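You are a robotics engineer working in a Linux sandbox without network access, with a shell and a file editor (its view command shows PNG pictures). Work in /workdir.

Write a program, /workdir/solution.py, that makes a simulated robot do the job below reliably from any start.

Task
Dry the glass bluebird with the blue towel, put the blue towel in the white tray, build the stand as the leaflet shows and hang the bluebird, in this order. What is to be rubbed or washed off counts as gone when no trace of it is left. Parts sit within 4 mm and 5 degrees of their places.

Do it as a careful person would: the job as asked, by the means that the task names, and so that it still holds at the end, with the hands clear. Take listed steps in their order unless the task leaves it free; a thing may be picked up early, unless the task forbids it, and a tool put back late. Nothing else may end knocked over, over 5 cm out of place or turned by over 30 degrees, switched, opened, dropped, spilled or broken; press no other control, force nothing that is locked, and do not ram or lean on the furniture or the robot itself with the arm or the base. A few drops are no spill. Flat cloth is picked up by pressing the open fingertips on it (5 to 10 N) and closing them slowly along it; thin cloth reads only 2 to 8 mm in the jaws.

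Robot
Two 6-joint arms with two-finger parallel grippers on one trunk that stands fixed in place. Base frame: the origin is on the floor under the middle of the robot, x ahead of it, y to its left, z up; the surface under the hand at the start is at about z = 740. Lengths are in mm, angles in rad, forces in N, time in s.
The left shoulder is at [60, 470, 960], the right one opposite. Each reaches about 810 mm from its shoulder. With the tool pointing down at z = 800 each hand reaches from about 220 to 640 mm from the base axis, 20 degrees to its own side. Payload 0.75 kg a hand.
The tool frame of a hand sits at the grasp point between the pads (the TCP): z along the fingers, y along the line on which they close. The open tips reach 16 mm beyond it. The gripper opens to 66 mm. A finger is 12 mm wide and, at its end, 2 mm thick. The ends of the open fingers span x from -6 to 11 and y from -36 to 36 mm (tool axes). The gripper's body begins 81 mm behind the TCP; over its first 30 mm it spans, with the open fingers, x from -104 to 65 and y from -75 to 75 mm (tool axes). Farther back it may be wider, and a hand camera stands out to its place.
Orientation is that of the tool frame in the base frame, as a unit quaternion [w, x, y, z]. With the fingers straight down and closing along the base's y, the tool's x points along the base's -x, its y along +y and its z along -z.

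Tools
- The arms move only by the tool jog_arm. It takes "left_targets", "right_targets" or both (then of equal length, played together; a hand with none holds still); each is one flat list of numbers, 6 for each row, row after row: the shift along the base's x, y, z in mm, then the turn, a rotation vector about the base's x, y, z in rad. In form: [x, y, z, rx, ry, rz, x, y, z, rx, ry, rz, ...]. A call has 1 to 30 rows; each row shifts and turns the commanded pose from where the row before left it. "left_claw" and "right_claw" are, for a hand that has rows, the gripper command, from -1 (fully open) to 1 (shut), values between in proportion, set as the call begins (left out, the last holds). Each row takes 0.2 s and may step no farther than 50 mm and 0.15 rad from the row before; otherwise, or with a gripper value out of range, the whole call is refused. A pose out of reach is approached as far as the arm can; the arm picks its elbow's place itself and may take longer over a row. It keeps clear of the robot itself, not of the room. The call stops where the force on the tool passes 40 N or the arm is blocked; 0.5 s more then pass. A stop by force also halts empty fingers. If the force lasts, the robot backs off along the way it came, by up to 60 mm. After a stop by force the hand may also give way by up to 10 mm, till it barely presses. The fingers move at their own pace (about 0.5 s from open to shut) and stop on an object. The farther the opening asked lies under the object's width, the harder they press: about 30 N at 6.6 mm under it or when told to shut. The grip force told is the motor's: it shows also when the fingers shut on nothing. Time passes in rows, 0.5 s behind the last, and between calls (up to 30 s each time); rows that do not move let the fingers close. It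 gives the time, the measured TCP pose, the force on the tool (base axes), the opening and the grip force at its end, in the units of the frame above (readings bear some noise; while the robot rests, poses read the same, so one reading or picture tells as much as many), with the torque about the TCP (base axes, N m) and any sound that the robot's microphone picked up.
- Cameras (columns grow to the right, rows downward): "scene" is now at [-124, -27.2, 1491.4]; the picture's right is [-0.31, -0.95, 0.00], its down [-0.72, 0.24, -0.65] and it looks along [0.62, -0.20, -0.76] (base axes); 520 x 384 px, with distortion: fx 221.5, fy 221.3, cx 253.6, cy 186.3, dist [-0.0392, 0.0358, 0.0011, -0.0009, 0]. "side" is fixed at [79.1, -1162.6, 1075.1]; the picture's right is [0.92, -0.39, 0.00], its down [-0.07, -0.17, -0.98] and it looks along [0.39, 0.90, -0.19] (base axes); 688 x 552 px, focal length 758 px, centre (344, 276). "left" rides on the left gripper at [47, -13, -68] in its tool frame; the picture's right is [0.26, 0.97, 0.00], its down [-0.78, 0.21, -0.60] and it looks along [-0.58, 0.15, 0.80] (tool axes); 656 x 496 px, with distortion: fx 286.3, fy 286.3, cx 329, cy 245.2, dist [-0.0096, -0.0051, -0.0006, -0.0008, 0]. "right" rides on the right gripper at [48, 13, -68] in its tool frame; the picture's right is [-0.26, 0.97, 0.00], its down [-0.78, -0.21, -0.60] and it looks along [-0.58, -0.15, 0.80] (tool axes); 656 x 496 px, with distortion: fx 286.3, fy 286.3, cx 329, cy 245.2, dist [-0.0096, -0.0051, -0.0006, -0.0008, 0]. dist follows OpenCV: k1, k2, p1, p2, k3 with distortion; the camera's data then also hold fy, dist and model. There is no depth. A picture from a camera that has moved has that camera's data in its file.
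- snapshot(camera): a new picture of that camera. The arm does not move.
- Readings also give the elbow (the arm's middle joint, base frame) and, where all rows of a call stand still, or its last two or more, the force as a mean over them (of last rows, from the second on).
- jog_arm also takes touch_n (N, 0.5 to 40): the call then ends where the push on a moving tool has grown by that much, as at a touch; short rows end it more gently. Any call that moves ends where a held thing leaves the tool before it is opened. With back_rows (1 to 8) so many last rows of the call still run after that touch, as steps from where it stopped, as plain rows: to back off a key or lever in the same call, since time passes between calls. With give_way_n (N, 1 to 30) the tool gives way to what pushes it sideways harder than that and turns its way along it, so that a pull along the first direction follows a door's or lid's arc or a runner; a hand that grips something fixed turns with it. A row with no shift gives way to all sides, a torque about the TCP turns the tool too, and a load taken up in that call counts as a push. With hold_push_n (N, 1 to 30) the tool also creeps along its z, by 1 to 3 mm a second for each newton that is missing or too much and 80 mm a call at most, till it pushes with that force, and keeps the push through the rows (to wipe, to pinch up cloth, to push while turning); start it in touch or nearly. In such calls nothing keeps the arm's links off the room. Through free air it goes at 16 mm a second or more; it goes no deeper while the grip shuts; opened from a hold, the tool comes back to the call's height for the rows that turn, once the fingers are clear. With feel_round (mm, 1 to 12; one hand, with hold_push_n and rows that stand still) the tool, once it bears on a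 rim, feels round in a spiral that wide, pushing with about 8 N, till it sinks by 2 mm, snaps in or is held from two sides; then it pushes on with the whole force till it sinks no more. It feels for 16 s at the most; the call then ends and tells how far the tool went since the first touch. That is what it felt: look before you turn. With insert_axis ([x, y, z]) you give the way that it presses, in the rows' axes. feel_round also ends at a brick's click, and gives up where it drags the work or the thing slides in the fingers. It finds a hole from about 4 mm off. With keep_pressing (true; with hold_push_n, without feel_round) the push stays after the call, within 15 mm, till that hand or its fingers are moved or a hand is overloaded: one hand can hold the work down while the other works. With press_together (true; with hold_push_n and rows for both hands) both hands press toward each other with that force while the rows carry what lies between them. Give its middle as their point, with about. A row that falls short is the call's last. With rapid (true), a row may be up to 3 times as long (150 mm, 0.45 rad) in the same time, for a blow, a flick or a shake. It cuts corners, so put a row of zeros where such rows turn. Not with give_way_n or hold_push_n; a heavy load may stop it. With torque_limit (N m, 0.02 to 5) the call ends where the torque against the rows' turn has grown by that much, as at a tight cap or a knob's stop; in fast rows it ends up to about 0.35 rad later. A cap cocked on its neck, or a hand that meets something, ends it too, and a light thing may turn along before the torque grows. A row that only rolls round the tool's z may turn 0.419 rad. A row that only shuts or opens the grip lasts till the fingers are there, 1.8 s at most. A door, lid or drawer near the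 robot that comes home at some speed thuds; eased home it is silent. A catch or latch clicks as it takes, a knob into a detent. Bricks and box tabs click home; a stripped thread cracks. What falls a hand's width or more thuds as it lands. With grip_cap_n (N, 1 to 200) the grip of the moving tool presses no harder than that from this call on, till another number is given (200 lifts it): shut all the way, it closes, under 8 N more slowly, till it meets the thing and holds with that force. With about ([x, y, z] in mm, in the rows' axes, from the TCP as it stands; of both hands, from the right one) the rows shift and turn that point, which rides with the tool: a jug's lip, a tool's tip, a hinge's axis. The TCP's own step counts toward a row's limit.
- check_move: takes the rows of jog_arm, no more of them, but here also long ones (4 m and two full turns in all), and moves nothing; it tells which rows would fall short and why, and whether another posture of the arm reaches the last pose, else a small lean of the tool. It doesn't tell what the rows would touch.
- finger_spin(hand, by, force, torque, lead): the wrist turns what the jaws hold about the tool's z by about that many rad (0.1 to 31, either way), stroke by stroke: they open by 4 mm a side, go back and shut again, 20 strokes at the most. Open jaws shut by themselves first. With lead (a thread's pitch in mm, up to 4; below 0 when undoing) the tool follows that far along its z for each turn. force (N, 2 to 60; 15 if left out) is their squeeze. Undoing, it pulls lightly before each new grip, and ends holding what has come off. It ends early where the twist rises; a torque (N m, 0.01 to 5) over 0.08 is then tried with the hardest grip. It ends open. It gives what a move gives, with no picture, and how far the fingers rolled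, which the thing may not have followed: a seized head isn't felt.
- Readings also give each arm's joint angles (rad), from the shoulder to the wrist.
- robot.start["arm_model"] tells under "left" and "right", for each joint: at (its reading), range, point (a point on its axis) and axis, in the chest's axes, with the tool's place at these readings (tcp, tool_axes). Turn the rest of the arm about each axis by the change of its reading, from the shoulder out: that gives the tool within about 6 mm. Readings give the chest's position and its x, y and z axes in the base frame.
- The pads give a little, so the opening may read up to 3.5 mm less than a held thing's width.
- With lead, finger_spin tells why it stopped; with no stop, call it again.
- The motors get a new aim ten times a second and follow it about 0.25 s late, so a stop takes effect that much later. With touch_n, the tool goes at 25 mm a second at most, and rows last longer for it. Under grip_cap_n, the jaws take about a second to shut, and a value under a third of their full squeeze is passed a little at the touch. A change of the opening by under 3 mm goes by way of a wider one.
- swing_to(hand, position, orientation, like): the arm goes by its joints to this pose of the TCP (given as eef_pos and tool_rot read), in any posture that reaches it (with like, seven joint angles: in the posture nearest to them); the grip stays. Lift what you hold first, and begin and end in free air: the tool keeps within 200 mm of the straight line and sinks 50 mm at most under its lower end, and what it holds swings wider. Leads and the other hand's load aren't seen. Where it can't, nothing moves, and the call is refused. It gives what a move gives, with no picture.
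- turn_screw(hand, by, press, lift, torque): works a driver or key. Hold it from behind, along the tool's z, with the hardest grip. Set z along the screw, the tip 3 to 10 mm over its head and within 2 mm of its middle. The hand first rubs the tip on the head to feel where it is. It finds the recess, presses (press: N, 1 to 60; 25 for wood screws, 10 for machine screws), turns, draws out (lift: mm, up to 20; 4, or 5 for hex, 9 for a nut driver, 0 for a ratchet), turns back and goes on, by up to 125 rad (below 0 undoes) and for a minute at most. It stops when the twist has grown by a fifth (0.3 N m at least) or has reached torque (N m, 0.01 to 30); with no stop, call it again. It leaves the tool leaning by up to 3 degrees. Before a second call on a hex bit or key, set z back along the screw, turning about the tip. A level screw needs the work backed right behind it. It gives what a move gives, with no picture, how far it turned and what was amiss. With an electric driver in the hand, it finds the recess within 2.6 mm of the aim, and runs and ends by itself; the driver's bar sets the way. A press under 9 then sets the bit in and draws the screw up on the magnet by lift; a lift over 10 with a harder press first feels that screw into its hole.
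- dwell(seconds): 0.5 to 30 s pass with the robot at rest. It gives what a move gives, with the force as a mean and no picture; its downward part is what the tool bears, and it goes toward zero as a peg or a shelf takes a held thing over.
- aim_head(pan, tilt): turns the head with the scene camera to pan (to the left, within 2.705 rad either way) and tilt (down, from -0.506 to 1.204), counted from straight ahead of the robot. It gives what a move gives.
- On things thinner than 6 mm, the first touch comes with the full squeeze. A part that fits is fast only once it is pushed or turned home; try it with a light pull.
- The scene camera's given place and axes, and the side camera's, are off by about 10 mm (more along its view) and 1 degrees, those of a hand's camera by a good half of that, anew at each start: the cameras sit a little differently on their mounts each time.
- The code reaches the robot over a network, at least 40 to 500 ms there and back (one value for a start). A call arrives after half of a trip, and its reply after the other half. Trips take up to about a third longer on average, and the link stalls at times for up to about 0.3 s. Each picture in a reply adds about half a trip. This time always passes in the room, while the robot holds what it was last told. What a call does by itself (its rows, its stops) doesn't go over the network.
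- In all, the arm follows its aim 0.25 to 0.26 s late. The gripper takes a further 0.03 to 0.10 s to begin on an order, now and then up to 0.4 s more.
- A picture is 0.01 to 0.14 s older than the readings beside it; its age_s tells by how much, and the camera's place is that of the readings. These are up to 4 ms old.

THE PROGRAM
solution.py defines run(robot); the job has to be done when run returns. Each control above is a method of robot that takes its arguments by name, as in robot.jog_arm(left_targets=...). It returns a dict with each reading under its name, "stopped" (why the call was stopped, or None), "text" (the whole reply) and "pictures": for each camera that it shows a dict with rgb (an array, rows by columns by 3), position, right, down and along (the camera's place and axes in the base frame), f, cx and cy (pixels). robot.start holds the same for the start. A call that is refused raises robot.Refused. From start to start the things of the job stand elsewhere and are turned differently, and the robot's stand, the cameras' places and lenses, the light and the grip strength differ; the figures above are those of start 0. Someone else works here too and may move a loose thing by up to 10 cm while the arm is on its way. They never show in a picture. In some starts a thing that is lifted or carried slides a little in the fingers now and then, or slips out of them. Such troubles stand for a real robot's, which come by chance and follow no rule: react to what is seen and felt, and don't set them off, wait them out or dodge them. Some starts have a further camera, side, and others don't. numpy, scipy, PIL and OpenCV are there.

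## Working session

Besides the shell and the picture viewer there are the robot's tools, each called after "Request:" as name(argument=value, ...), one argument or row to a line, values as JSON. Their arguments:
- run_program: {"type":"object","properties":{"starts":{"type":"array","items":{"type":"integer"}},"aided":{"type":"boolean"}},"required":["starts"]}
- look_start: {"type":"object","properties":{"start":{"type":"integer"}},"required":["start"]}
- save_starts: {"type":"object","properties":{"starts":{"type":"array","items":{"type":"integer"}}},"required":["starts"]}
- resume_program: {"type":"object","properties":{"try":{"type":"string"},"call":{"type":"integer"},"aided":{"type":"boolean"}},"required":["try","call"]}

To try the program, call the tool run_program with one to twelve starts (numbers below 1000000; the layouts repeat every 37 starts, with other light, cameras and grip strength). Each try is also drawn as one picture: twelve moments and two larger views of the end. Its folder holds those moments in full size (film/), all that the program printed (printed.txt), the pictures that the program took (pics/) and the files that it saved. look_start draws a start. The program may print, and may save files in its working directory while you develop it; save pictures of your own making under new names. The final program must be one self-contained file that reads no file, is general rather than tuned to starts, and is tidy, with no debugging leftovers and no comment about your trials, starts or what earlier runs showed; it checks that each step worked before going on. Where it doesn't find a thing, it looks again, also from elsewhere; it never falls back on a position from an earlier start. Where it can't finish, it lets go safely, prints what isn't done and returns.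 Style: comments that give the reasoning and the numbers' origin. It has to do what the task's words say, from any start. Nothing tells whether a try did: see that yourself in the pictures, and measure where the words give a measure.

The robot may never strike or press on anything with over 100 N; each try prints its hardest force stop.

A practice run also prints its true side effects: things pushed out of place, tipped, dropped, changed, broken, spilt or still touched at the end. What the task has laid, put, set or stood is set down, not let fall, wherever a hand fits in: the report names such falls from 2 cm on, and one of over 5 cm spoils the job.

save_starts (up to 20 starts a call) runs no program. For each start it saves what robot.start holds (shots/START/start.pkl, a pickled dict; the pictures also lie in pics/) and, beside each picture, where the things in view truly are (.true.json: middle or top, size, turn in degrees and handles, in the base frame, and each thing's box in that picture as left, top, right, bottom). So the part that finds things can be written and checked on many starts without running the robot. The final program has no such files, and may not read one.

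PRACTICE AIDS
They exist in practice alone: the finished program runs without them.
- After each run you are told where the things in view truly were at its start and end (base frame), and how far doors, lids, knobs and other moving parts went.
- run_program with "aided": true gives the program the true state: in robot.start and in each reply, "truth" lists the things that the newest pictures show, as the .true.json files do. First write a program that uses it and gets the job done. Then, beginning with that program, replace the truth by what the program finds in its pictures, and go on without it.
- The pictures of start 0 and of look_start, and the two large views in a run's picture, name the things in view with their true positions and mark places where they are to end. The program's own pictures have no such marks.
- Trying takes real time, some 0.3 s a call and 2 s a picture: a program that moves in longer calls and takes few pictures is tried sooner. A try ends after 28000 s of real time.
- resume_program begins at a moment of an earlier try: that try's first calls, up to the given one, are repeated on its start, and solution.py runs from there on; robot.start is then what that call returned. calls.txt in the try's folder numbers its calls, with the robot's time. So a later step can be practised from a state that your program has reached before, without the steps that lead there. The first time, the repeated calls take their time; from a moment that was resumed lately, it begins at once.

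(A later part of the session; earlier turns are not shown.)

View /workdir/dev/m.png

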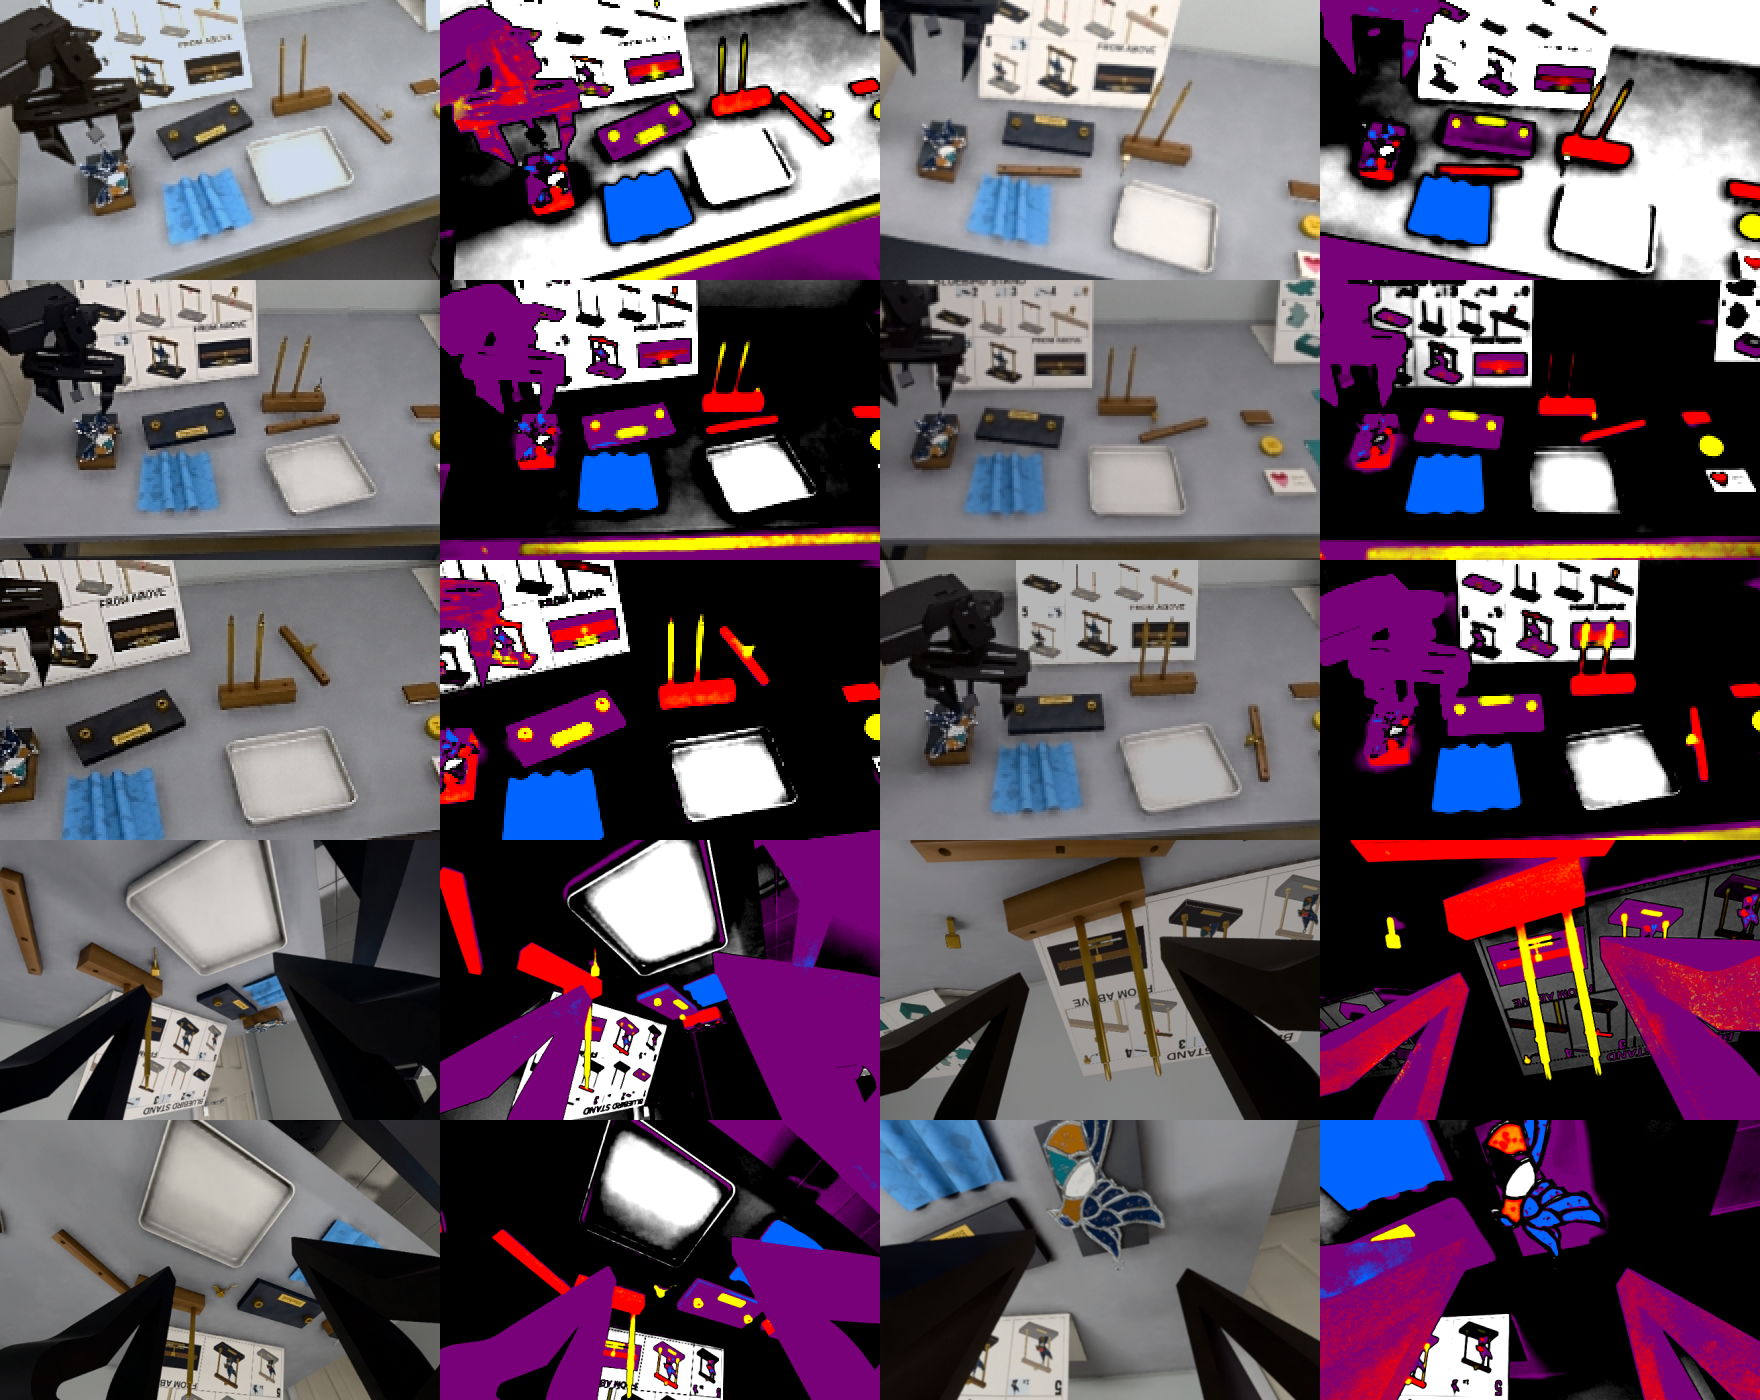

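```bash
cd /workdir; ls -la . src dev; cat src/a_geom.py
```

```text
.:
total 96
drwxr-xr-x  9 agent agent  4096 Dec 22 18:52 .
drwxr-xr-x 22 root  root   4096 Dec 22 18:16 ..
drwxr-xr-x  2 agent agent  4096 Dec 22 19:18 __pycache__
drwxr-xr-x  2 agent agent  4096 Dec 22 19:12 dev
drwxr-xr-x  2 agent agent  4096 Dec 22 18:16 pics
drwxr-xr-x 15 agent agent  4096 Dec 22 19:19 runs
drwxr-xr-x 42 agent agent  4096 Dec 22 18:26 shots
-rw-r--r--  1 agent agent 56924 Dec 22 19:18 solution.py
drwxr-xr-x  2 agent agent  4096 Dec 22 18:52 src
drwxr-xr-x  3 agent agent  4096 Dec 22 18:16 start0

dev:
total 4092
drwxr-xr-x 2 agent agent    4096 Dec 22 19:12 .
drwxr-xr-x 9 agent agent    4096 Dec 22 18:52 ..
-rw-r--r-- 1 agent agent    4289 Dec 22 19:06 aid.py
-rw-r--r-- 1 agent agent    3541 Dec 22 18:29 base.py
-rw-r--r-- 1 agent agent  417008 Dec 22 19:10 bird.png
-rw-r--r-- 1 agent agent  382550 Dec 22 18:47 cal.pkl
-rw-r--r-- 1 agent agent    5776 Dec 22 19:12 dv.py
-rw-r--r-- 1 agent agent    2564 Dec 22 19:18 e1.py
-rw-r--r-- 1 agent agent    3822 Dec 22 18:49 errmodel.py
-rw-r--r-- 1 agent agent    2322 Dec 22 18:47 fitbase.py
-rwxr-xr-x 1 agent agent     123 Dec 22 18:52 last.sh
-rw-r--r-- 1 agent agent 2205576 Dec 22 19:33 m.png
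-rw-r--r-- 1 agent agent 1098832 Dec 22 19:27 m2.png
-rwxr-xr-x 1 agent agent     112 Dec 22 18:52 mk.sh
-rw-r--r-- 1 agent agent     766 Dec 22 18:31 mont.py
-rw-r--r-- 1 agent agent     762 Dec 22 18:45 mounts.pkl
-rw-r--r-- 1 agent agent    1239 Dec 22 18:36 ortho0.py
-rw-r--r-- 1 agent agent     322 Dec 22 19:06 show.py
-rw-r--r-- 1 agent agent    1318 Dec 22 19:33 t.py
-rw-r--r-- 1 agent agent     302 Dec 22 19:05 t2.py
-rw-r--r-- 1 agent agent     714 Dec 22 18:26 tab.py

src:
total 64
drwxr-xr-x 2 agent agent  4096 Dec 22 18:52 .
drwxr-xr-x 9 agent agent  4096 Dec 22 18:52 ..
-rw-r--r-- 1 agent agent  9545 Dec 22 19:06 a_geom.py
-rw-r--r-- 1 agent agent 12016 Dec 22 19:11 c_vision.py
-rw-r--r-- 1 agent agent  6024 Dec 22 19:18 d_models.py
-rw-r--r-- 1 agent agent 10218 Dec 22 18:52 e_belief.py
-rw-r--r-- 1 agent agent 12268 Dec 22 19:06 f_arm.py
import numpy as np
import cv2
from scipy import ndimage
from scipy.optimize import least_squares
from scipy.spatial.transform import Rotation

# ----------------------------------------------------------------------------------------------
# Geometry. A pose is a 4 x 4 matrix in the base frame; lengths are in mm, angles in rad.
# ----------------------------------------------------------------------------------------------
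TABLE = 740.0
EX, EY, EZ = np.eye(3)


class Trouble(Exception):
    """A step did not work as it should."""


def vec(*a):
    return np.array(a, float)


def unit(v):
    v = np.asarray(v, float)
    return v / np.maximum(np.linalg.norm(v, axis=-1, keepdims=True), 1e-12)


def norm(v):
    return float(np.linalg.norm(v))


def wrap(a, period=2 * np.pi):
    return (a + period / 2) % period - period / 2


def turn(w):
    return cv2.Rodrigues(np.asarray(w, float))[0]


def turn_of(R):
    return Rotation.from_matrix(R).as_rotvec()


def about(axis, a):
    """Turns about x (0), y (1) or z (2) for any array of angles."""
    a = np.asarray(a, float)
    i, j = (axis + 1) % 3, (axis + 2) % 3
    R = np.zeros(a.shape + (3, 3))
    R[..., axis, axis] = 1
    R[..., i, i] = R[..., j, j] = np.cos(a)
    R[..., j, i] = np.sin(a)
    R[..., i, j] = -np.sin(a)
    return R


def pose(p=(0, 0, 0), R=np.eye(3)):
    p, R = np.asarray(p, float), np.asarray(R, float)
    T = np.zeros(np.broadcast_shapes(p.shape[:-1], R.shape[:-2]) + (4, 4))
    T[..., :3, :3], T[..., :3, 3], T[..., 3, 3] = R, p, 1
    return T


def flat(x, y, yaw, z=TABLE):
    return pose((x, y, z), about(2, yaw))


def inv(T):
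    return np.linalg.inv(T)


def at(T, p):
    """Points p of the frame T in the frame that T is given in."""
    return np.asarray(p, float) @ T[:3, :3].T + T[:3, 3]


def shifted(T, d):
    return pose(T[..., :3, 3] + d, T[..., :3, :3])


def nudged(T, x):
    """T shifted by x[:3] and turned by x[3:6] about its own origin (outer axes)."""
    return pose(T[:3, 3] + x[:3], turn(x[3:6]) @ T[:3, :3])


def gap_between(A, B):
    """The nudge that takes A to B."""
    return np.r_[B[:3, 3] - A[:3, 3], turn_of(B[:3, :3] @ A[:3, :3].T)]


def yaw_of(T):
    return float(np.arctan2(T[1, 0], T[0, 0]))


def heading(a):
    return vec(np.cos(a), np.sin(a), 0)


def tool_axes(azimuth, tilt, roll=0.0):
    """Fingers down, then leant by tilt so that they point toward azimuth, then rolled about their
    own axis. With no roll the jaws close along a level line and the camera hangs underneath."""
    return about(2, azimuth) @ about(1, np.pi - np.asarray(tilt)) @ about(2, roll)


# ----------------------------------------------------------------------------------------------
# Arm kinematics. The link lengths and joint ranges are those of robot.start["arm_model"].
# Joints: waist, shoulder, elbow, forearm roll, wrist pitch, wrist roll; the left arm's waist and
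# rolls count the other way round, which is undone when they are read.
# ----------------------------------------------------------------------------------------------
SHOULDER = {"left": vec(60, 470, 960), "right": vec(60, -470, 960)}
UPPER_ARM, UPPER_KINK, FOREARM, HAND = 305.9, 0.1974, 300.0, 199.8
# The ranges less a margin. The wrist pitch stays positive and the elbow a little bent: that keeps
# every path in joint space clear of the two singular postures.
Q_LOW = vec(-2.0, -1.2, 0.55, -2.9, 0.15, -2.95)
Q_HIGH = vec(2.0, 1.19, 2.95, 2.9, 2.10, 2.95)


def forward(side, q):
    """Tool pose, elbow and wrist centre for any array of joint vectors."""
    q = np.asarray(q, float)
    R = about(2, q[..., 0])
    elbow = SHOULDER[side] + UPPER_ARM * (R @ about(1, q[..., 1] + UPPER_KINK))[..., 2]
    R = R @ about(1, q[..., 1] + q[..., 2])
    wrist = elbow + FOREARM * R[..., 2]
    R = R @ about(2, q[..., 3]) @ about(1, q[..., 4]) @ about(2, q[..., 5])
    return pose(wrist + HAND * R[..., 2], R), elbow, wrist


def inverse(side, T):
    """Joint vectors (elbow up) for any array of tool poses; NaN where the arm is too short."""
    R = T[..., :3, :3]
    w = T[..., :3, 3] - HAND * R[..., 2] - SHOULDER[side]
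    c = ((w * w).sum(-1) - UPPER_ARM ** 2 - FOREARM ** 2) / (2 * UPPER_ARM * FOREARM)
    bend = np.arccos(np.where(np.abs(c) <= 1, c, np.nan))
    waist = np.arctan2(w[..., 1], w[..., 0])
    lean = (np.arctan2(np.hypot(w[..., 0], w[..., 1]), w[..., 2])
            - np.arctan2(FOREARM * np.sin(bend), UPPER_ARM + FOREARM * c))
    M = np.swapaxes(about(2, waist) @ about(1, lean + bend), -1, -2) @ R
    return np.stack([waist, lean - UPPER_KINK, bend + UPPER_KINK, np.arctan2(M[..., 1, 2], M[..., 0, 2]),
                     np.arccos(np.clip(M[..., 2, 2], -1, 1)), np.arctan2(M[..., 2, 1], -M[..., 2, 0])], -1)


def joint_room(q):
    """The least distance of any joint from its limit; negative where a pose is out of reach."""
    return np.nan_to_num(np.minimum(q - Q_LOW, Q_HIGH - q).min(-1), nan=-1.0)


# ----------------------------------------------------------------------------------------------
# Clearance. The robot and what it carries are sets of balls (x, y, z, radius), the room is boxes.
# ----------------------------------------------------------------------------------------------
def balls_along(a, b, r, step=None):
    a, b = np.asarray(a, float), np.asarray(b, float)
    n = int(np.ceil(norm(b - a) / (step or 1.2 * r))) + 1
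    return np.c_[np.linspace(a, b, n), np.full(n, r)]


def finger_balls(opening):
    """A finger tapers from its 2 x 12 mm end at z = 16 to about 40 mm at the slide."""
    one = [(0, 2, 11, 6), (0, 4, 1, 7.5), (0, 7, -12, 10), (0, 11, -28, 13), (0, 15, -46, 18), (0, 18, -66, 21)]
    return np.array([(x, s * (opening / 2 + y), z, r) for s in (-1, 1) for x, y, z, r in one], float)


def palm_balls(side):
    """The slide (150 mm wide), the bracket on the -x side, the motor and the hand's camera."""
    y = -13 if side == "left" else 13
    return np.vstack([balls_along((0, -58, -99), (0, 58, -99), 26, 20), balls_along((-35, 0, -112), (-82, 0, -108), 30, 24),
                      balls_along((0, 0, -130), (0, 0, -200), 36), balls_along((49, y, -71), (40, y, -95), 16)])


class Box:
    def __init__(self, T, low, high):
        low, high = np.asarray(low, float), np.asarray(high, float)
        self.centre, self.axes, self.half = at(T, (low + high) / 2), T[:3, :3], (high - low) / 2

    def distance(self, p):
        d = np.abs((p - self.centre) @ self.axes) - self.half
        return np.linalg.norm(np.maximum(d, 0), axis=-1) + np.minimum(d.max(-1), 0)


def clearance(balls, boxes):
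    """The least gap between each set of balls (..., n, 4) and the boxes."""
    least = np.full(balls.shape[:-2], 1e3)
    points = balls[..., :3].reshape(-1, 3)
    low, high = np.nanmin(points, 0), np.nanmax(points, 0)
    for box in boxes:
        reach = np.abs(box.axes) @ box.half + 120
        if np.all(box.centre - reach < high) and np.all(box.centre + reach > low):
            least = np.minimum(least, (box.distance(balls[..., :3]) - balls[..., 3]).min(-1))
    return least


def moved_balls(T, balls):
    centres = balls[:, :3] @ np.swapaxes(T[..., :3, :3], -1, -2) + T[..., None, :3, 3]
    return np.concatenate([centres, np.broadcast_to(balls[:, 3:], centres.shape[:-1] + (1,))], -1)


def link_balls(side, elbow, wrist):
    s = np.linspace(0, 1, 8)[:, None]
    upper = SHOULDER[side] + s[3:] * (elbow[..., None, :] - SHOULDER[side])
    fore = elbow[..., None, :] + s * (wrist - elbow)[..., None, :]
    centres = np.concatenate([upper, fore], -2)
    return np.concatenate([centres, np.full(centres.shape[:-1] + (1,), 42.0)], -1)


def find_path(start, goal, free, rng):
    """A path in joint space, as a list of corners: straight if that is free, else by two random
    trees that grow toward each other, then shortened. free(q) tells it for an array of postures."""
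    weight = vec(3, 3, 2, 0.6, 0.8, 0.5)        # about the lever of each joint, in 200 mm

    def steps(a, b):
        return np.linspace(a, b, int(norm((b - a) * weight) / 0.05) + 2)[1:]

    def clear(a, b):
        return bool(free(steps(a, b)).all())

    def grow(tree, target):
        near = int(np.argmin(np.linalg.norm((np.array([n for n, _ in tree]) - target) * weight, axis=1)))
        line = steps(tree[near][0], target)
        ok = free(line)
        n = len(line) if ok.all() else int(np.argmin(ok)) - 1
        if n > 0:
            tree.append((line[n - 1], near))
        return n > 0, ok.all()

    def branch(tree):
        out, k = [], len(tree) - 1
        while k is not None:
            out.append(tree[k][0])
            k = tree[k][1]
        return out

    if clear(start, goal):
        return [start, goal]
    trees = [[(start, None)], [(goal, None)]]
    for k in range(400):
        a, b = trees[k % 2], trees[1 - k % 2]
        sample = start + rng.random() * (goal - start) + rng.normal(size=6) * (0.15 + k / 400) / np.sqrt(weight)
        sample[1] -= 0.3 * rng.random()          # the free room is above the table
        if grow(a, np.clip(sample, Q_LOW, Q_HIGH))[0] and grow(b, a[-1][0])[1]:
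            path = branch(trees[0])[::-1] + branch(trees[1])[1:]
            break
    else:
        return None
    for _ in range(40):
        if len(path) < 3:
            break
        i, j = np.sort(rng.choice(len(path) - 1, 2, replace=False))
        a, b = (path[k] + rng.random() * (path[k + 1] - path[k]) for k in (i, j))
        if clear(a, b):
            path = path[:i + 1] + [a, b] + path[j + 1:]
    return path
```

```bash
cd /workdir; cat src/c_vision.py src/d_models.py
```

```text
# ----------------------------------------------------------------------------------------------
# Pictures
# ----------------------------------------------------------------------------------------------
class View:
    """One picture, balanced on the grey table, with the camera's lens and its place as told."""

    def __init__(self, picture):
        rgb = picture["rgb"].astype(np.float32)
        some = rgb[::4, ::4].reshape(-1, 3)
        top, low = some.max(1), some.min(1)
        grey = some[(low > 45) & (top < 245) & (top - low < 0.3 * top)]
        white = np.median(grey / grey.mean(1, keepdims=True), 0) * np.median(grey.mean(1)) if len(grey) > 200 else 130.0
        self.rgb = (rgb / white).astype(np.float32)         # the table reads about 1, 1, 1
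        self.height, self.width = rgb.shape[:2]
        self.focal = vec(picture["f"], picture.get("fy", picture["f"]))
        self.middle = vec(picture["cx"], picture["cy"])
        self.lens = np.asarray(picture.get("dist", np.zeros(5)), float)
        axes = np.column_stack([picture["right"], picture["down"], picture["along"]])
        self.told = pose(picture["position"], Rotation.from_matrix(axes).as_matrix())
        self.camera = self.told
        self.hidden = np.zeros(rgb.shape[:2], bool)

    def bent(self, n):
        k1, k2, p1, p2, k3 = self.lens
        x, y = n[..., 0], n[..., 1]
        r = np.minimum(x * x + y * y, 3.0)                  # past the picture's corners the model folds back
        g = 1 + r * (k1 + r * (k2 + r * k3))
        return np.stack([x * g + 2 * p1 * x * y + p2 * (r + 2 * x * x), y * g + p1 * (r + 2 * y * y) + 2 * p2 * x * y], -1)

    def pixel(self, points, camera=None):
        camera = self.camera if camera is None else camera
        d = (np.asarray(points, float) - camera[:3, 3]) @ camera[:3, :3]
        return self.middle + self.focal * self.bent(np.clip(d[..., :2] / np.maximum(d[..., 2:], 1e-3), -20, 20))

    def ray(self, pixels):
        want = (np.asarray(pixels, float) - self.middle) / self.focal
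        n = want.copy()
        for _ in range(5):
            n += want - self.bent(n)
        return unit(np.concatenate([n, np.ones(n.shape[:-1] + (1,))], -1) @ self.camera[:3, :3].T)

    def on_level(self, pixels, z):
        d, eye = self.ray(pixels), self.camera[:3, 3]
        return eye + d * ((z - eye[2]) / np.minimum(d[..., 2:], -1e-3))

    def sees(self, pixels, border=3):
        u, v = pixels[..., 0], pixels[..., 1]
        inside = (u > border) & (u < self.width - 1 - border) & (v > border) & (v < self.height - 1 - border)
        return inside & ~self.hidden[np.clip(v, 0, self.height - 1).astype(int), np.clip(u, 0, self.width - 1).astype(int)]

    def sample(self, pixels, image=None):
        image = self.rgb if image is None else image
        flat_ = pixels.reshape(-1, pixels.shape[-2], 2).astype(np.float32)
        out = cv2.remap(image, flat_[..., 0], flat_[..., 1], cv2.INTER_LINEAR, borderMode=cv2.BORDER_REPLICATE)
        return out.reshape(pixels.shape[:-1] + image.shape[2:])


# ----------------------------------------------------------------------------------------------
# Models and their fit to pictures. A model is a list of shapes in the thing's own frame. Each
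# shape gives the points of its outline as seen from an eye, and says which lines of sight it
# blocks. An outline point carries its way out of the shape and a contrast: the weights of red,
# green and blue that are higher inside than outside.
# ----------------------------------------------------------------------------------------------
WARM = vec(0.6, 0.4, -1.0)          # brass or oak against anything grey, however bright
DARK = vec(-0.33, -0.33, -0.33)     # slate against the table
BRIGHT = -DARK
GLOW = vec(0.9, 0.7, -0.6)          # a lit brass or oak face against slate or shade
HOLE = vec(-1.0, -0.8, 0.0)         # a hole in brass or oak
YELLOW = vec(-0.8, 2.2, -1.4)       # brass against oak as well as against grey
BLUE = vec(-1.2, 0.0, 0.9)          # dark blue glass against its lead
TEAL = vec(-1.2, 0.6, 0.6)


def outline(points, tangents, outward, contrast):
    points = np.asarray(points, float)
    return np.hstack([points] + [np.broadcast_to(a, points.shape) for a in (tangents, outward, contrast)])


def spaced(a, b, step):
    n = max(int(norm(b - a) / step), 2)
    return a + (b - a) * ((np.arange(n) + 0.5) / n)[:, None]


class Prism:
    """A rectangle (x0, x1, y0, y1, z) swept to another. skip names the faces (axis, end) whose
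    edges do not count, such as the one on the table, which contact shadow blurs. With rounding the
    shape is that much larger all round."""

    def __init__(self, lower, upper, contrast, step=4.0, skip=(), rounding=0.0):
        self.rounding = rounding
        c = np.array([[[(r[i], r[2 + j], r[4]) for r in (lower, upper)] for j in (0, 1)] for i in (0, 1)], float)
        self.normals, self.offsets, self.edges = np.zeros((3, 2, 3)), np.zeros((3, 2)), []
        for axis, end in np.ndindex(3, 2):
            face = c.take(end, axis)
            n = unit(np.cross(face[1, 1] - face[0, 0], face[0, 1] - face[1, 0]))
            n *= np.sign(n @ (face.mean((0, 1)) - c.mean((0, 1, 2))))
            self.normals[axis, end], self.offsets[axis, end] = n, n @ face[0, 0]
        for k, a, b in np.ndindex(3, 2, 2) if contrast is not None else ():
            one, two = ((k + 1) % 3, a), ((k + 2) % 3, b)
            if one not in skip and two not in skip:
                p, q = np.transpose(c, (one[0], two[0], k, 3))[a, b]
                way = unit(self.normals[one] + self.normals[two])
                self.edges.append((one, two, outline(spaced(p, q, step), unit(q - p), way, contrast)))
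        self.corners = c.reshape(-1, 3)

    def outline(self, eye):
        facing = self.normals @ eye > self.offsets
        parts = [rows.copy() for one, two, rows in self.edges if facing[one] != facing[two]]
        for rows in parts if self.rounding else ():
            way = unit(np.cross(rows[0, 3:6], eye - rows[0, :3]))
            rows[:, :3] += self.rounding * way * np.sign(way @ rows[0, 6:9])
        return parts

    def blocks(self, points, eye):
        normals = self.normals.reshape(6, 3)
        depth, rate = self.offsets.ravel() + 0.55 * self.rounding - 0.3 - points @ normals.T, (eye - points) @ normals.T
        t = depth / np.where(np.abs(rate) < 1e-9, 1e-9, rate)
        return np.where(rate < 0, t, 0).max(1).clip(0) < np.where(rate >= 0, t, 1).min(1).clip(None, 1)


def cuboid(low, high, contrast, step=4.0, skip=(), rounding=0.0):
    (x0, y0, z0), (x1, y1, z1) = np.add(low, rounding), np.subtract(high, rounding)
    return Prism((x0, x1, y0, y1, z0), (x0, x1, y0, y1, z1), contrast, step, skip, rounding)


class Cylinder:
    """From a to b; with tip it tapers to that radius. With rim, the edge of its end at b counts."""

    def __init__(self, a, b, radius, contrast, step=4.0, tip=None, rim=False):
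        self.a, self.b = np.asarray(a, float), np.asarray(b, float)
        self.radii, self.rim = (radius, radius if tip is None else tip), rim
        self.radius, self.contrast, self.step, self.axis = min(self.radii), contrast, step, unit(self.b - self.a)

    def outline(self, eye):
        along, length = (eye - self.a) @ self.axis, norm(self.b - self.a)
        across = eye - self.a - along * self.axis
        c = (self.radii[0] + (self.radii[1] - self.radii[0]) * along / length) / max(norm(across), 1e-6)
        if abs(c) >= 1 or self.contrast is None:
            return []
        u = unit(across)
        v, parts = np.cross(self.axis, u), []
        for w in (c * u + s * np.sqrt(1 - c * c) * v for s in (-1, 1)):
            p, q = self.a + self.radii[0] * w, self.b + self.radii[1] * w
            parts.append(outline(spaced(p, q, self.step), unit(q - p), w, self.contrast))
        if self.rim:
            turns = vec(-1.1, -0.8, -0.3, 0.3, 0.8, 1.1)[:, None]
            w = np.cos(turns) * (-u if along > length else u) + np.sin(turns) * v
            parts.append(outline(self.b + self.radii[1] * w, np.cross(self.axis, w), unit(w + self.axis), self.contrast))
        return parts

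    def blocks(self, points, eye):
        d, o = eye - points, points - self.a
        da, oa = d @ self.axis, o @ self.axis
        dr, orr = d - da[:, None] * self.axis, o - oa[:, None] * self.axis
        a, b = (dr * dr).sum(1) + 1e-9, (dr * orr).sum(1)
        root = b * b - a * ((orr * orr).sum(1) - (self.radius - 0.3) ** 2)
        s = np.sqrt(np.maximum(root, 0))
        da = np.where(np.abs(da) < 1e-9, 1e-9, da)
        caps = np.array([0.3 - oa, norm(self.b - self.a) - 0.3 - oa]) / da
        return (root > 0) & (np.maximum(np.maximum((-b - s) / a, caps.min(0)), 0)
                             < np.minimum(np.minimum((-b + s) / a, caps.max(0)), 1))


class Mark:
    """A closed line (counter-clockwise about its normal) on a flat face."""

    def __init__(self, corners, normal, contrast, step=2.0):
        corners, self.normal = np.asarray(corners, float), np.asarray(normal, float)
        parts = []
        for a, b in zip(corners, np.roll(corners, -1, 0)):
            points = spaced(a, b, step) if norm(b - a) > 1.5 * step else [(a + b) / 2]
            parts.append(outline(points, unit(b - a), np.cross(unit(b - a), self.normal), contrast))
        self.rows = np.vstack(parts)

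    def outline(self, eye):
        return [self.rows] if unit(eye - self.rows[0, :3]) @ self.normal > 0.15 else []

    def blocks(self, points, eye):
        return np.zeros(len(points), bool)


def circle(centre, radius, contrast, up=1, n=20):
    a = up * np.arange(n) * 2 * np.pi / n
    ring = np.c_[np.cos(a), np.sin(a), 0 * a] * radius / np.cos(np.pi / n)
    return Mark(np.asarray(centre, float) + ring, up * EZ, contrast, step=99)


def rectangle(centre, half_x, half_y, contrast, step=2.0, up=1):
    corners = np.array([(-1, -1, 0), (1, -1, 0), (1, 1, 0), (-1, 1, 0)][::up]) * (half_x, half_y, 0)
    return Mark(np.asarray(centre, float) + corners, up * EZ, contrast, step)


def visible_outline(view, camera, things, k):
    """The outline points of things[k] that the camera sees; things is a list of (model, pose)."""
    model, T = things[k]
    eye = camera[:3, 3]
    rows = [r for shape in model for r in shape.outline(at(inv(T), eye))]
    if not rows:
        return np.zeros((0, 12))
    rows = np.vstack(rows)
    world = at(T, rows[:, :3])
    keep = view.sees(view.pixel(world, camera)) & ((world - eye) @ camera[:3, 2] > 20)
    for other, U in things:
        back = inv(U)
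        for shape in other:
            keep &= ~shape.blocks(at(back, world), at(back, eye))
    return rows[keep]


def find_edges(view, camera, T, rows, reach):
    """For each outline point the best edge within reach pixels across it: its pixel, the
    outline's normal there and the edge's strength."""
    p = view.pixel(at(T, rows[:, :3]), camera)
    t = unit(view.pixel(at(T, rows[:, :3] + 0.1 * rows[:, 3:6]), camera) - p)
    n = np.c_[t[:, 1], -t[:, 0]]
    out = view.pixel(at(T, rows[:, :3] + 0.1 * rows[:, 6:9]), camera) - p
    n *= np.where((n * out).sum(1) < 0, -1, 1)[:, None]
    s = np.arange(-reach - 2, reach + 2.01, 0.5)
    line = p[:, None] + s[:, None] * n[:, None]
    colours = sum(view.sample(line + side * t[:, None]) for side in (-1.0, 0.0, 1.0)) / 3
    fall = -ndimage.gaussian_filter1d((colours * rows[:, None, 9:]).sum(-1), 1.6, axis=1, order=1) * 2
    fall *= view.sees(line, 1)
    peak = np.zeros(fall.shape, bool)
    peak[:, 3:-3] = ((fall[:, 1:-1] >= fall[:, :-2]) & (fall[:, 1:-1] > fall[:, 2:]))[:, 2:-2]
    worth = np.where(peak, np.sqrt(np.maximum(fall, 0)) * np.exp(-0.5 * (s / (0.8 * reach)) ** 2), 0)
    i, j = np.arange(len(p)), np.clip(worth.argmax(1), 1, len(s) - 2)
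    a, b, c = fall[i, j - 1], fall[i, j], fall[i, j + 1]
    offset = s[j] + 0.25 * np.clip((a - c) / np.minimum(a - 2 * b + c, -1e-9), -1, 1)
    return p + offset[:, None] * n, n, np.where(worth.max(1) > 0, b, 0)



# ----------------------------------------------------------------------------------------------
# The things, measured in close pictures from the hands
# ----------------------------------------------------------------------------------------------
def finger_model(s):
    def across(a, b):
        return sorted((s * a, s * b))
    return [Prism((-13.8, 16.0, *across(3.5, 17.4), -20), (-1.15, 8.75, *across(0, 1.8), 16), DARK, 1.5, [(2, 0)])]


FINGERS = {s: finger_model(s) for s in (-1, 1)}
# The hump at a finger's root, as corners of its hull; it only serves to mask the picture.
FINGER_HUMP = np.array([(x, y, z) for x in (-18.5, 20.5) for y, z in ((4, -26), (19, -26), (29, -36), (33, -46), (28, -62), (4, -62))], float)


def fingers_at(opening):
    return [(FINGERS[s], pose((0, s * opening / 2, 0))) for s in (-1, 1)]


def finger_mask(view, mount, opening):
    mask = np.zeros((view.height, view.width), np.uint8)
    for s in (-1, 1):
        for corners in (FINGERS[s][0].corners, FINGER_HUMP * (1, s, 1)):
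            hull = cv2.convexHull(view.pixel(corners + (0, s * opening / 2, 0), mount).astype(np.float32))
            cv2.fillConvexPoly(mask, np.round(hull).astype(np.int32), 1)
    return cv2.dilate(mask, np.ones((7, 7), np.uint8)) > 0


# The base: origin under its middle, x along it, the name plate toward -y.
SLAB_TOP, SOCKET_TOP, SOCKET_X, SOCKET_RADIUS = 20.5, 34.0, 75.5, 9.7
BASE = [cuboid((-100, -45, 0), (100, 45, SLAB_TOP), DARK, 5.0, [(2, 0)]), rectangle((0, -31, SLAB_TOP + 0.3), 35.4, 9.25, GLOW, 3.0)]
for _x in (-SOCKET_X, SOCKET_X):
    BASE += [Cylinder((_x, 0, SLAB_TOP), (_x, 0, SOCKET_TOP), SOCKET_RADIUS, None),
             circle((_x, 0, SOCKET_TOP), SOCKET_RADIUS, GLOW), circle((_x, 0, SOCKET_TOP), 4.86, HOLE, n=12)]


# An upright: origin in its foot, z along it. Soft edges make brass look 0.3 mm thinner than it is.
ROD_LENGTH, ROD_SHOULDER = 206.0, 186.5
ROD = [Cylinder((0, 0, 0), (0, 0, ROD_SHOULDER), 4.4, YELLOW, 5.0, rim=True),
       Cylinder((0, 0, ROD_SHOULDER), (0, 0, 203.5), 2.55, YELLOW, 2.0),
       Cylinder((0, 0, 203.5), (0, 0, ROD_LENGTH), 2.55, YELLOW, 1.0, tip=1.2, rim=True)]

# Their holder: origin under the first hole, x along it. The third hole is empty.
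HOLDER_TOP, HOLDER_FLOOR, HOLDER_HOLES = 36.5, 4.0, (0.0, 50.0)
HOLDER = [cuboid((-18.5, -15.7, 0), (125.5, 15.7, HOLDER_TOP), WARM, 5.0, [(2, 0)]), circle((106, 0, HOLDER_TOP), 3.7, HOLE, n=10)]

# The bar: origin in its middle, x along it, the holes along z. It is the same either way up.
BAR_HALF = 8.0
BAR = [cuboid((-90.2, -7.7, -7.7), (90.2, 7.7, 7.7), WARM)]
for _up in (-1, 1):
    BAR += [circle((x, 0, _up * BAR_HALF), 3.3, HOLE, _up, 10) for x in (-SOCKET_X, SOCKET_X)]
    BAR += [rectangle((0, 0, _up * BAR_HALF), 3.3, 3.3, HOLE, 2.0, _up)]

# The hook: origin under the middle of its cube, the peg toward -z, the wire toward -y.
CUBE, PEG = 14.5, 19.3
WIRE = np.array([(0, -6.7, 6.2), (0, -20, 6.2), (0, -30.3, 1.4), (0, -42, 6.6)])
HOOK = [cuboid((-6.7, -6.7, 0), (6.7, 6.7, CUBE), YELLOW, 2.0, rounding=1.5),
        cuboid((-2.8, -2.8, 2.8 - PEG), (2.8, 2.8, 0), YELLOW, 2.0, [(2, 0), (2, 1)]),
        Prism((-1.6, 1.6, -1.6, 1.6, -PEG), (-2.8, 2.8, -2.8, 2.8, 2.8 - PEG), YELLOW, 1.5, [(2, 1)])]
HOOK += [Cylinder(a, b, 1.1, YELLOW, 2.0) for a, b in zip(WIRE, WIRE[1:])]

# The bird: origin under its middle as it lies, the ring toward +y, the beak toward +x. The panes
# were traced on a picture rectified to its face, each counter-clockwise.
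BIRD_FACE, RING = 3.5, vec(-0.5, 75.0, 2.5)
PANES = [(BLUE, (-1.4, 65.2, -4.4, 57, -4.6, 43.7, -2.8, 37.9, 4, 27.2, 13.6, 23.4, 23.2, 14.7, 22, 22.8, 12.4, 38.6, 3.7, 48.8)),
         (BLUE, (-52.7, 33.3, -51.5, 23.9, -44.4, 16.6, -28.2, 13.6, -15, 15.2, -17.4, 22.4, -29.9, 23.5, -41.2, 26.6)),
         (BLUE, (-44.2, 12.5, -42.3, 6.5, -35.6, 0.9, -24.3, -1.1, -2, 3, -13, 11.5, -25.7, 10.3)),
         (BLUE, (-14.2, 22.9, -7.9, 11.1, 0.7, 5.5, 7.3, 11.2, 19.4, 12.5, 11.7, 21.2, -1.2, 24.1)),
         (BLUE, (22.6, 8.8, 10.6, 9.1, 3.8, 3.8, 4.9, -3, 10.6, -10.2, 17.7, -3.5)),
         (BLUE, (-21.9, -5.1, -18, -9.3, -10.5, -11.6, 0.4, -6, 0.9, 0.9)),
         (BLUE, (-11.9, -14.9, -6, -18.8, 1.6, -16, 8.2, -11.5, 3.1, -7.9)),
         (BLUE, (-2.6, -31.4, -10, -41, -18.9, -57.9, -23.5, -71.7, -22.2, -80.3, -12.8, -74.8, -11.7, -55.8, -7.9, -48, -1.2, -41.8)),
         (BLUE, (-1.4, -44.9, -6, -50.7, -9.2, -59.5, -9.1, -74.4, -2.8, -74.4, 0.7, -70, -1, -62.7)),
         (BLUE, (33.9, 14.5, 38.7, 4.6, 46.2, 2.6, 44.9, 8, 39.8, 14)),
         (WARM, (30.9, 12.7, 25.6, 8.4, 23.4, -1.1, 16.5, -9.2, 25.2, -9, 32.4, -12.9, 35.7, -7.3, 41.4, -1.3, 36.2, 3)),
         (WARM, (2, -45.1, 2.6, -60.5, 8.3, -63.3, 16.3, -63.6, 24.2, -60.1, 30.3, -56.1, 16.4, -45.8)),
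         (TEAL, (31.4, -25.2, 12.4, -38.4, 31.7, -52.9, 33.2, -44.3, 33.7, -29.8)),
         (BRIGHT, (-0.3, -27.6, 1.9, -36.4, 10.1, -35.2, 20.6, -29.7, 29.2, -21.2, 30.9, -15.1, 19, -11.5, 11.3, -13.1, 2.5, -20.1))]
PANES = [(contrast, np.c_[np.reshape(xy, (-1, 2)), np.full(len(xy) // 2, BIRD_FACE)]) for contrast, xy in PANES]
BIRD = [Mark(corners, EZ, contrast, 4.0) for contrast, corners in PANES]

# The padded block that the bird lies on, in the bird's own axes.
BLOCK_TOP = 45.0
BLOCK = [cuboid((-39, -70, 0), (39, 56, BLOCK_TOP), None)]

# The tray: the outside of its rim, with corners of 15 mm radius.
TRAY_HALF, TRAY_TOP = vec(95.6, 83.0), 22.0
TRAY = [Mark([(*(np.sign(heading(a + np.pi / 4)[:2]) * (TRAY_HALF - 15) + 15 * heading(a + b)[:2]), TRAY_TOP)
              for a in np.arange(4) * np.pi / 2 for b in np.linspace(0, np.pi / 2, 4)], EZ, BRIGHT, 8.0)]

# The leaflet: a sheet of 420 x 300 mm that leans back; origin under its front edge, x along that.
LEAFLET_HALF, LEAFLET_TOP = 210.5, vec(0, 148, 267)
LEAFLET_SHEET = np.array([vec(-LEAFLET_HALF, 0, 4), vec(LEAFLET_HALF, 0, 4), LEAFLET_TOP + LEAFLET_HALF * EX, LEAFLET_TOP - LEAFLET_HALF * EX])
LEAFLET = [Mark(LEAFLET_SHEET, unit(np.cross(EX, LEAFLET_TOP)), BRIGHT, 14.0)]
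```

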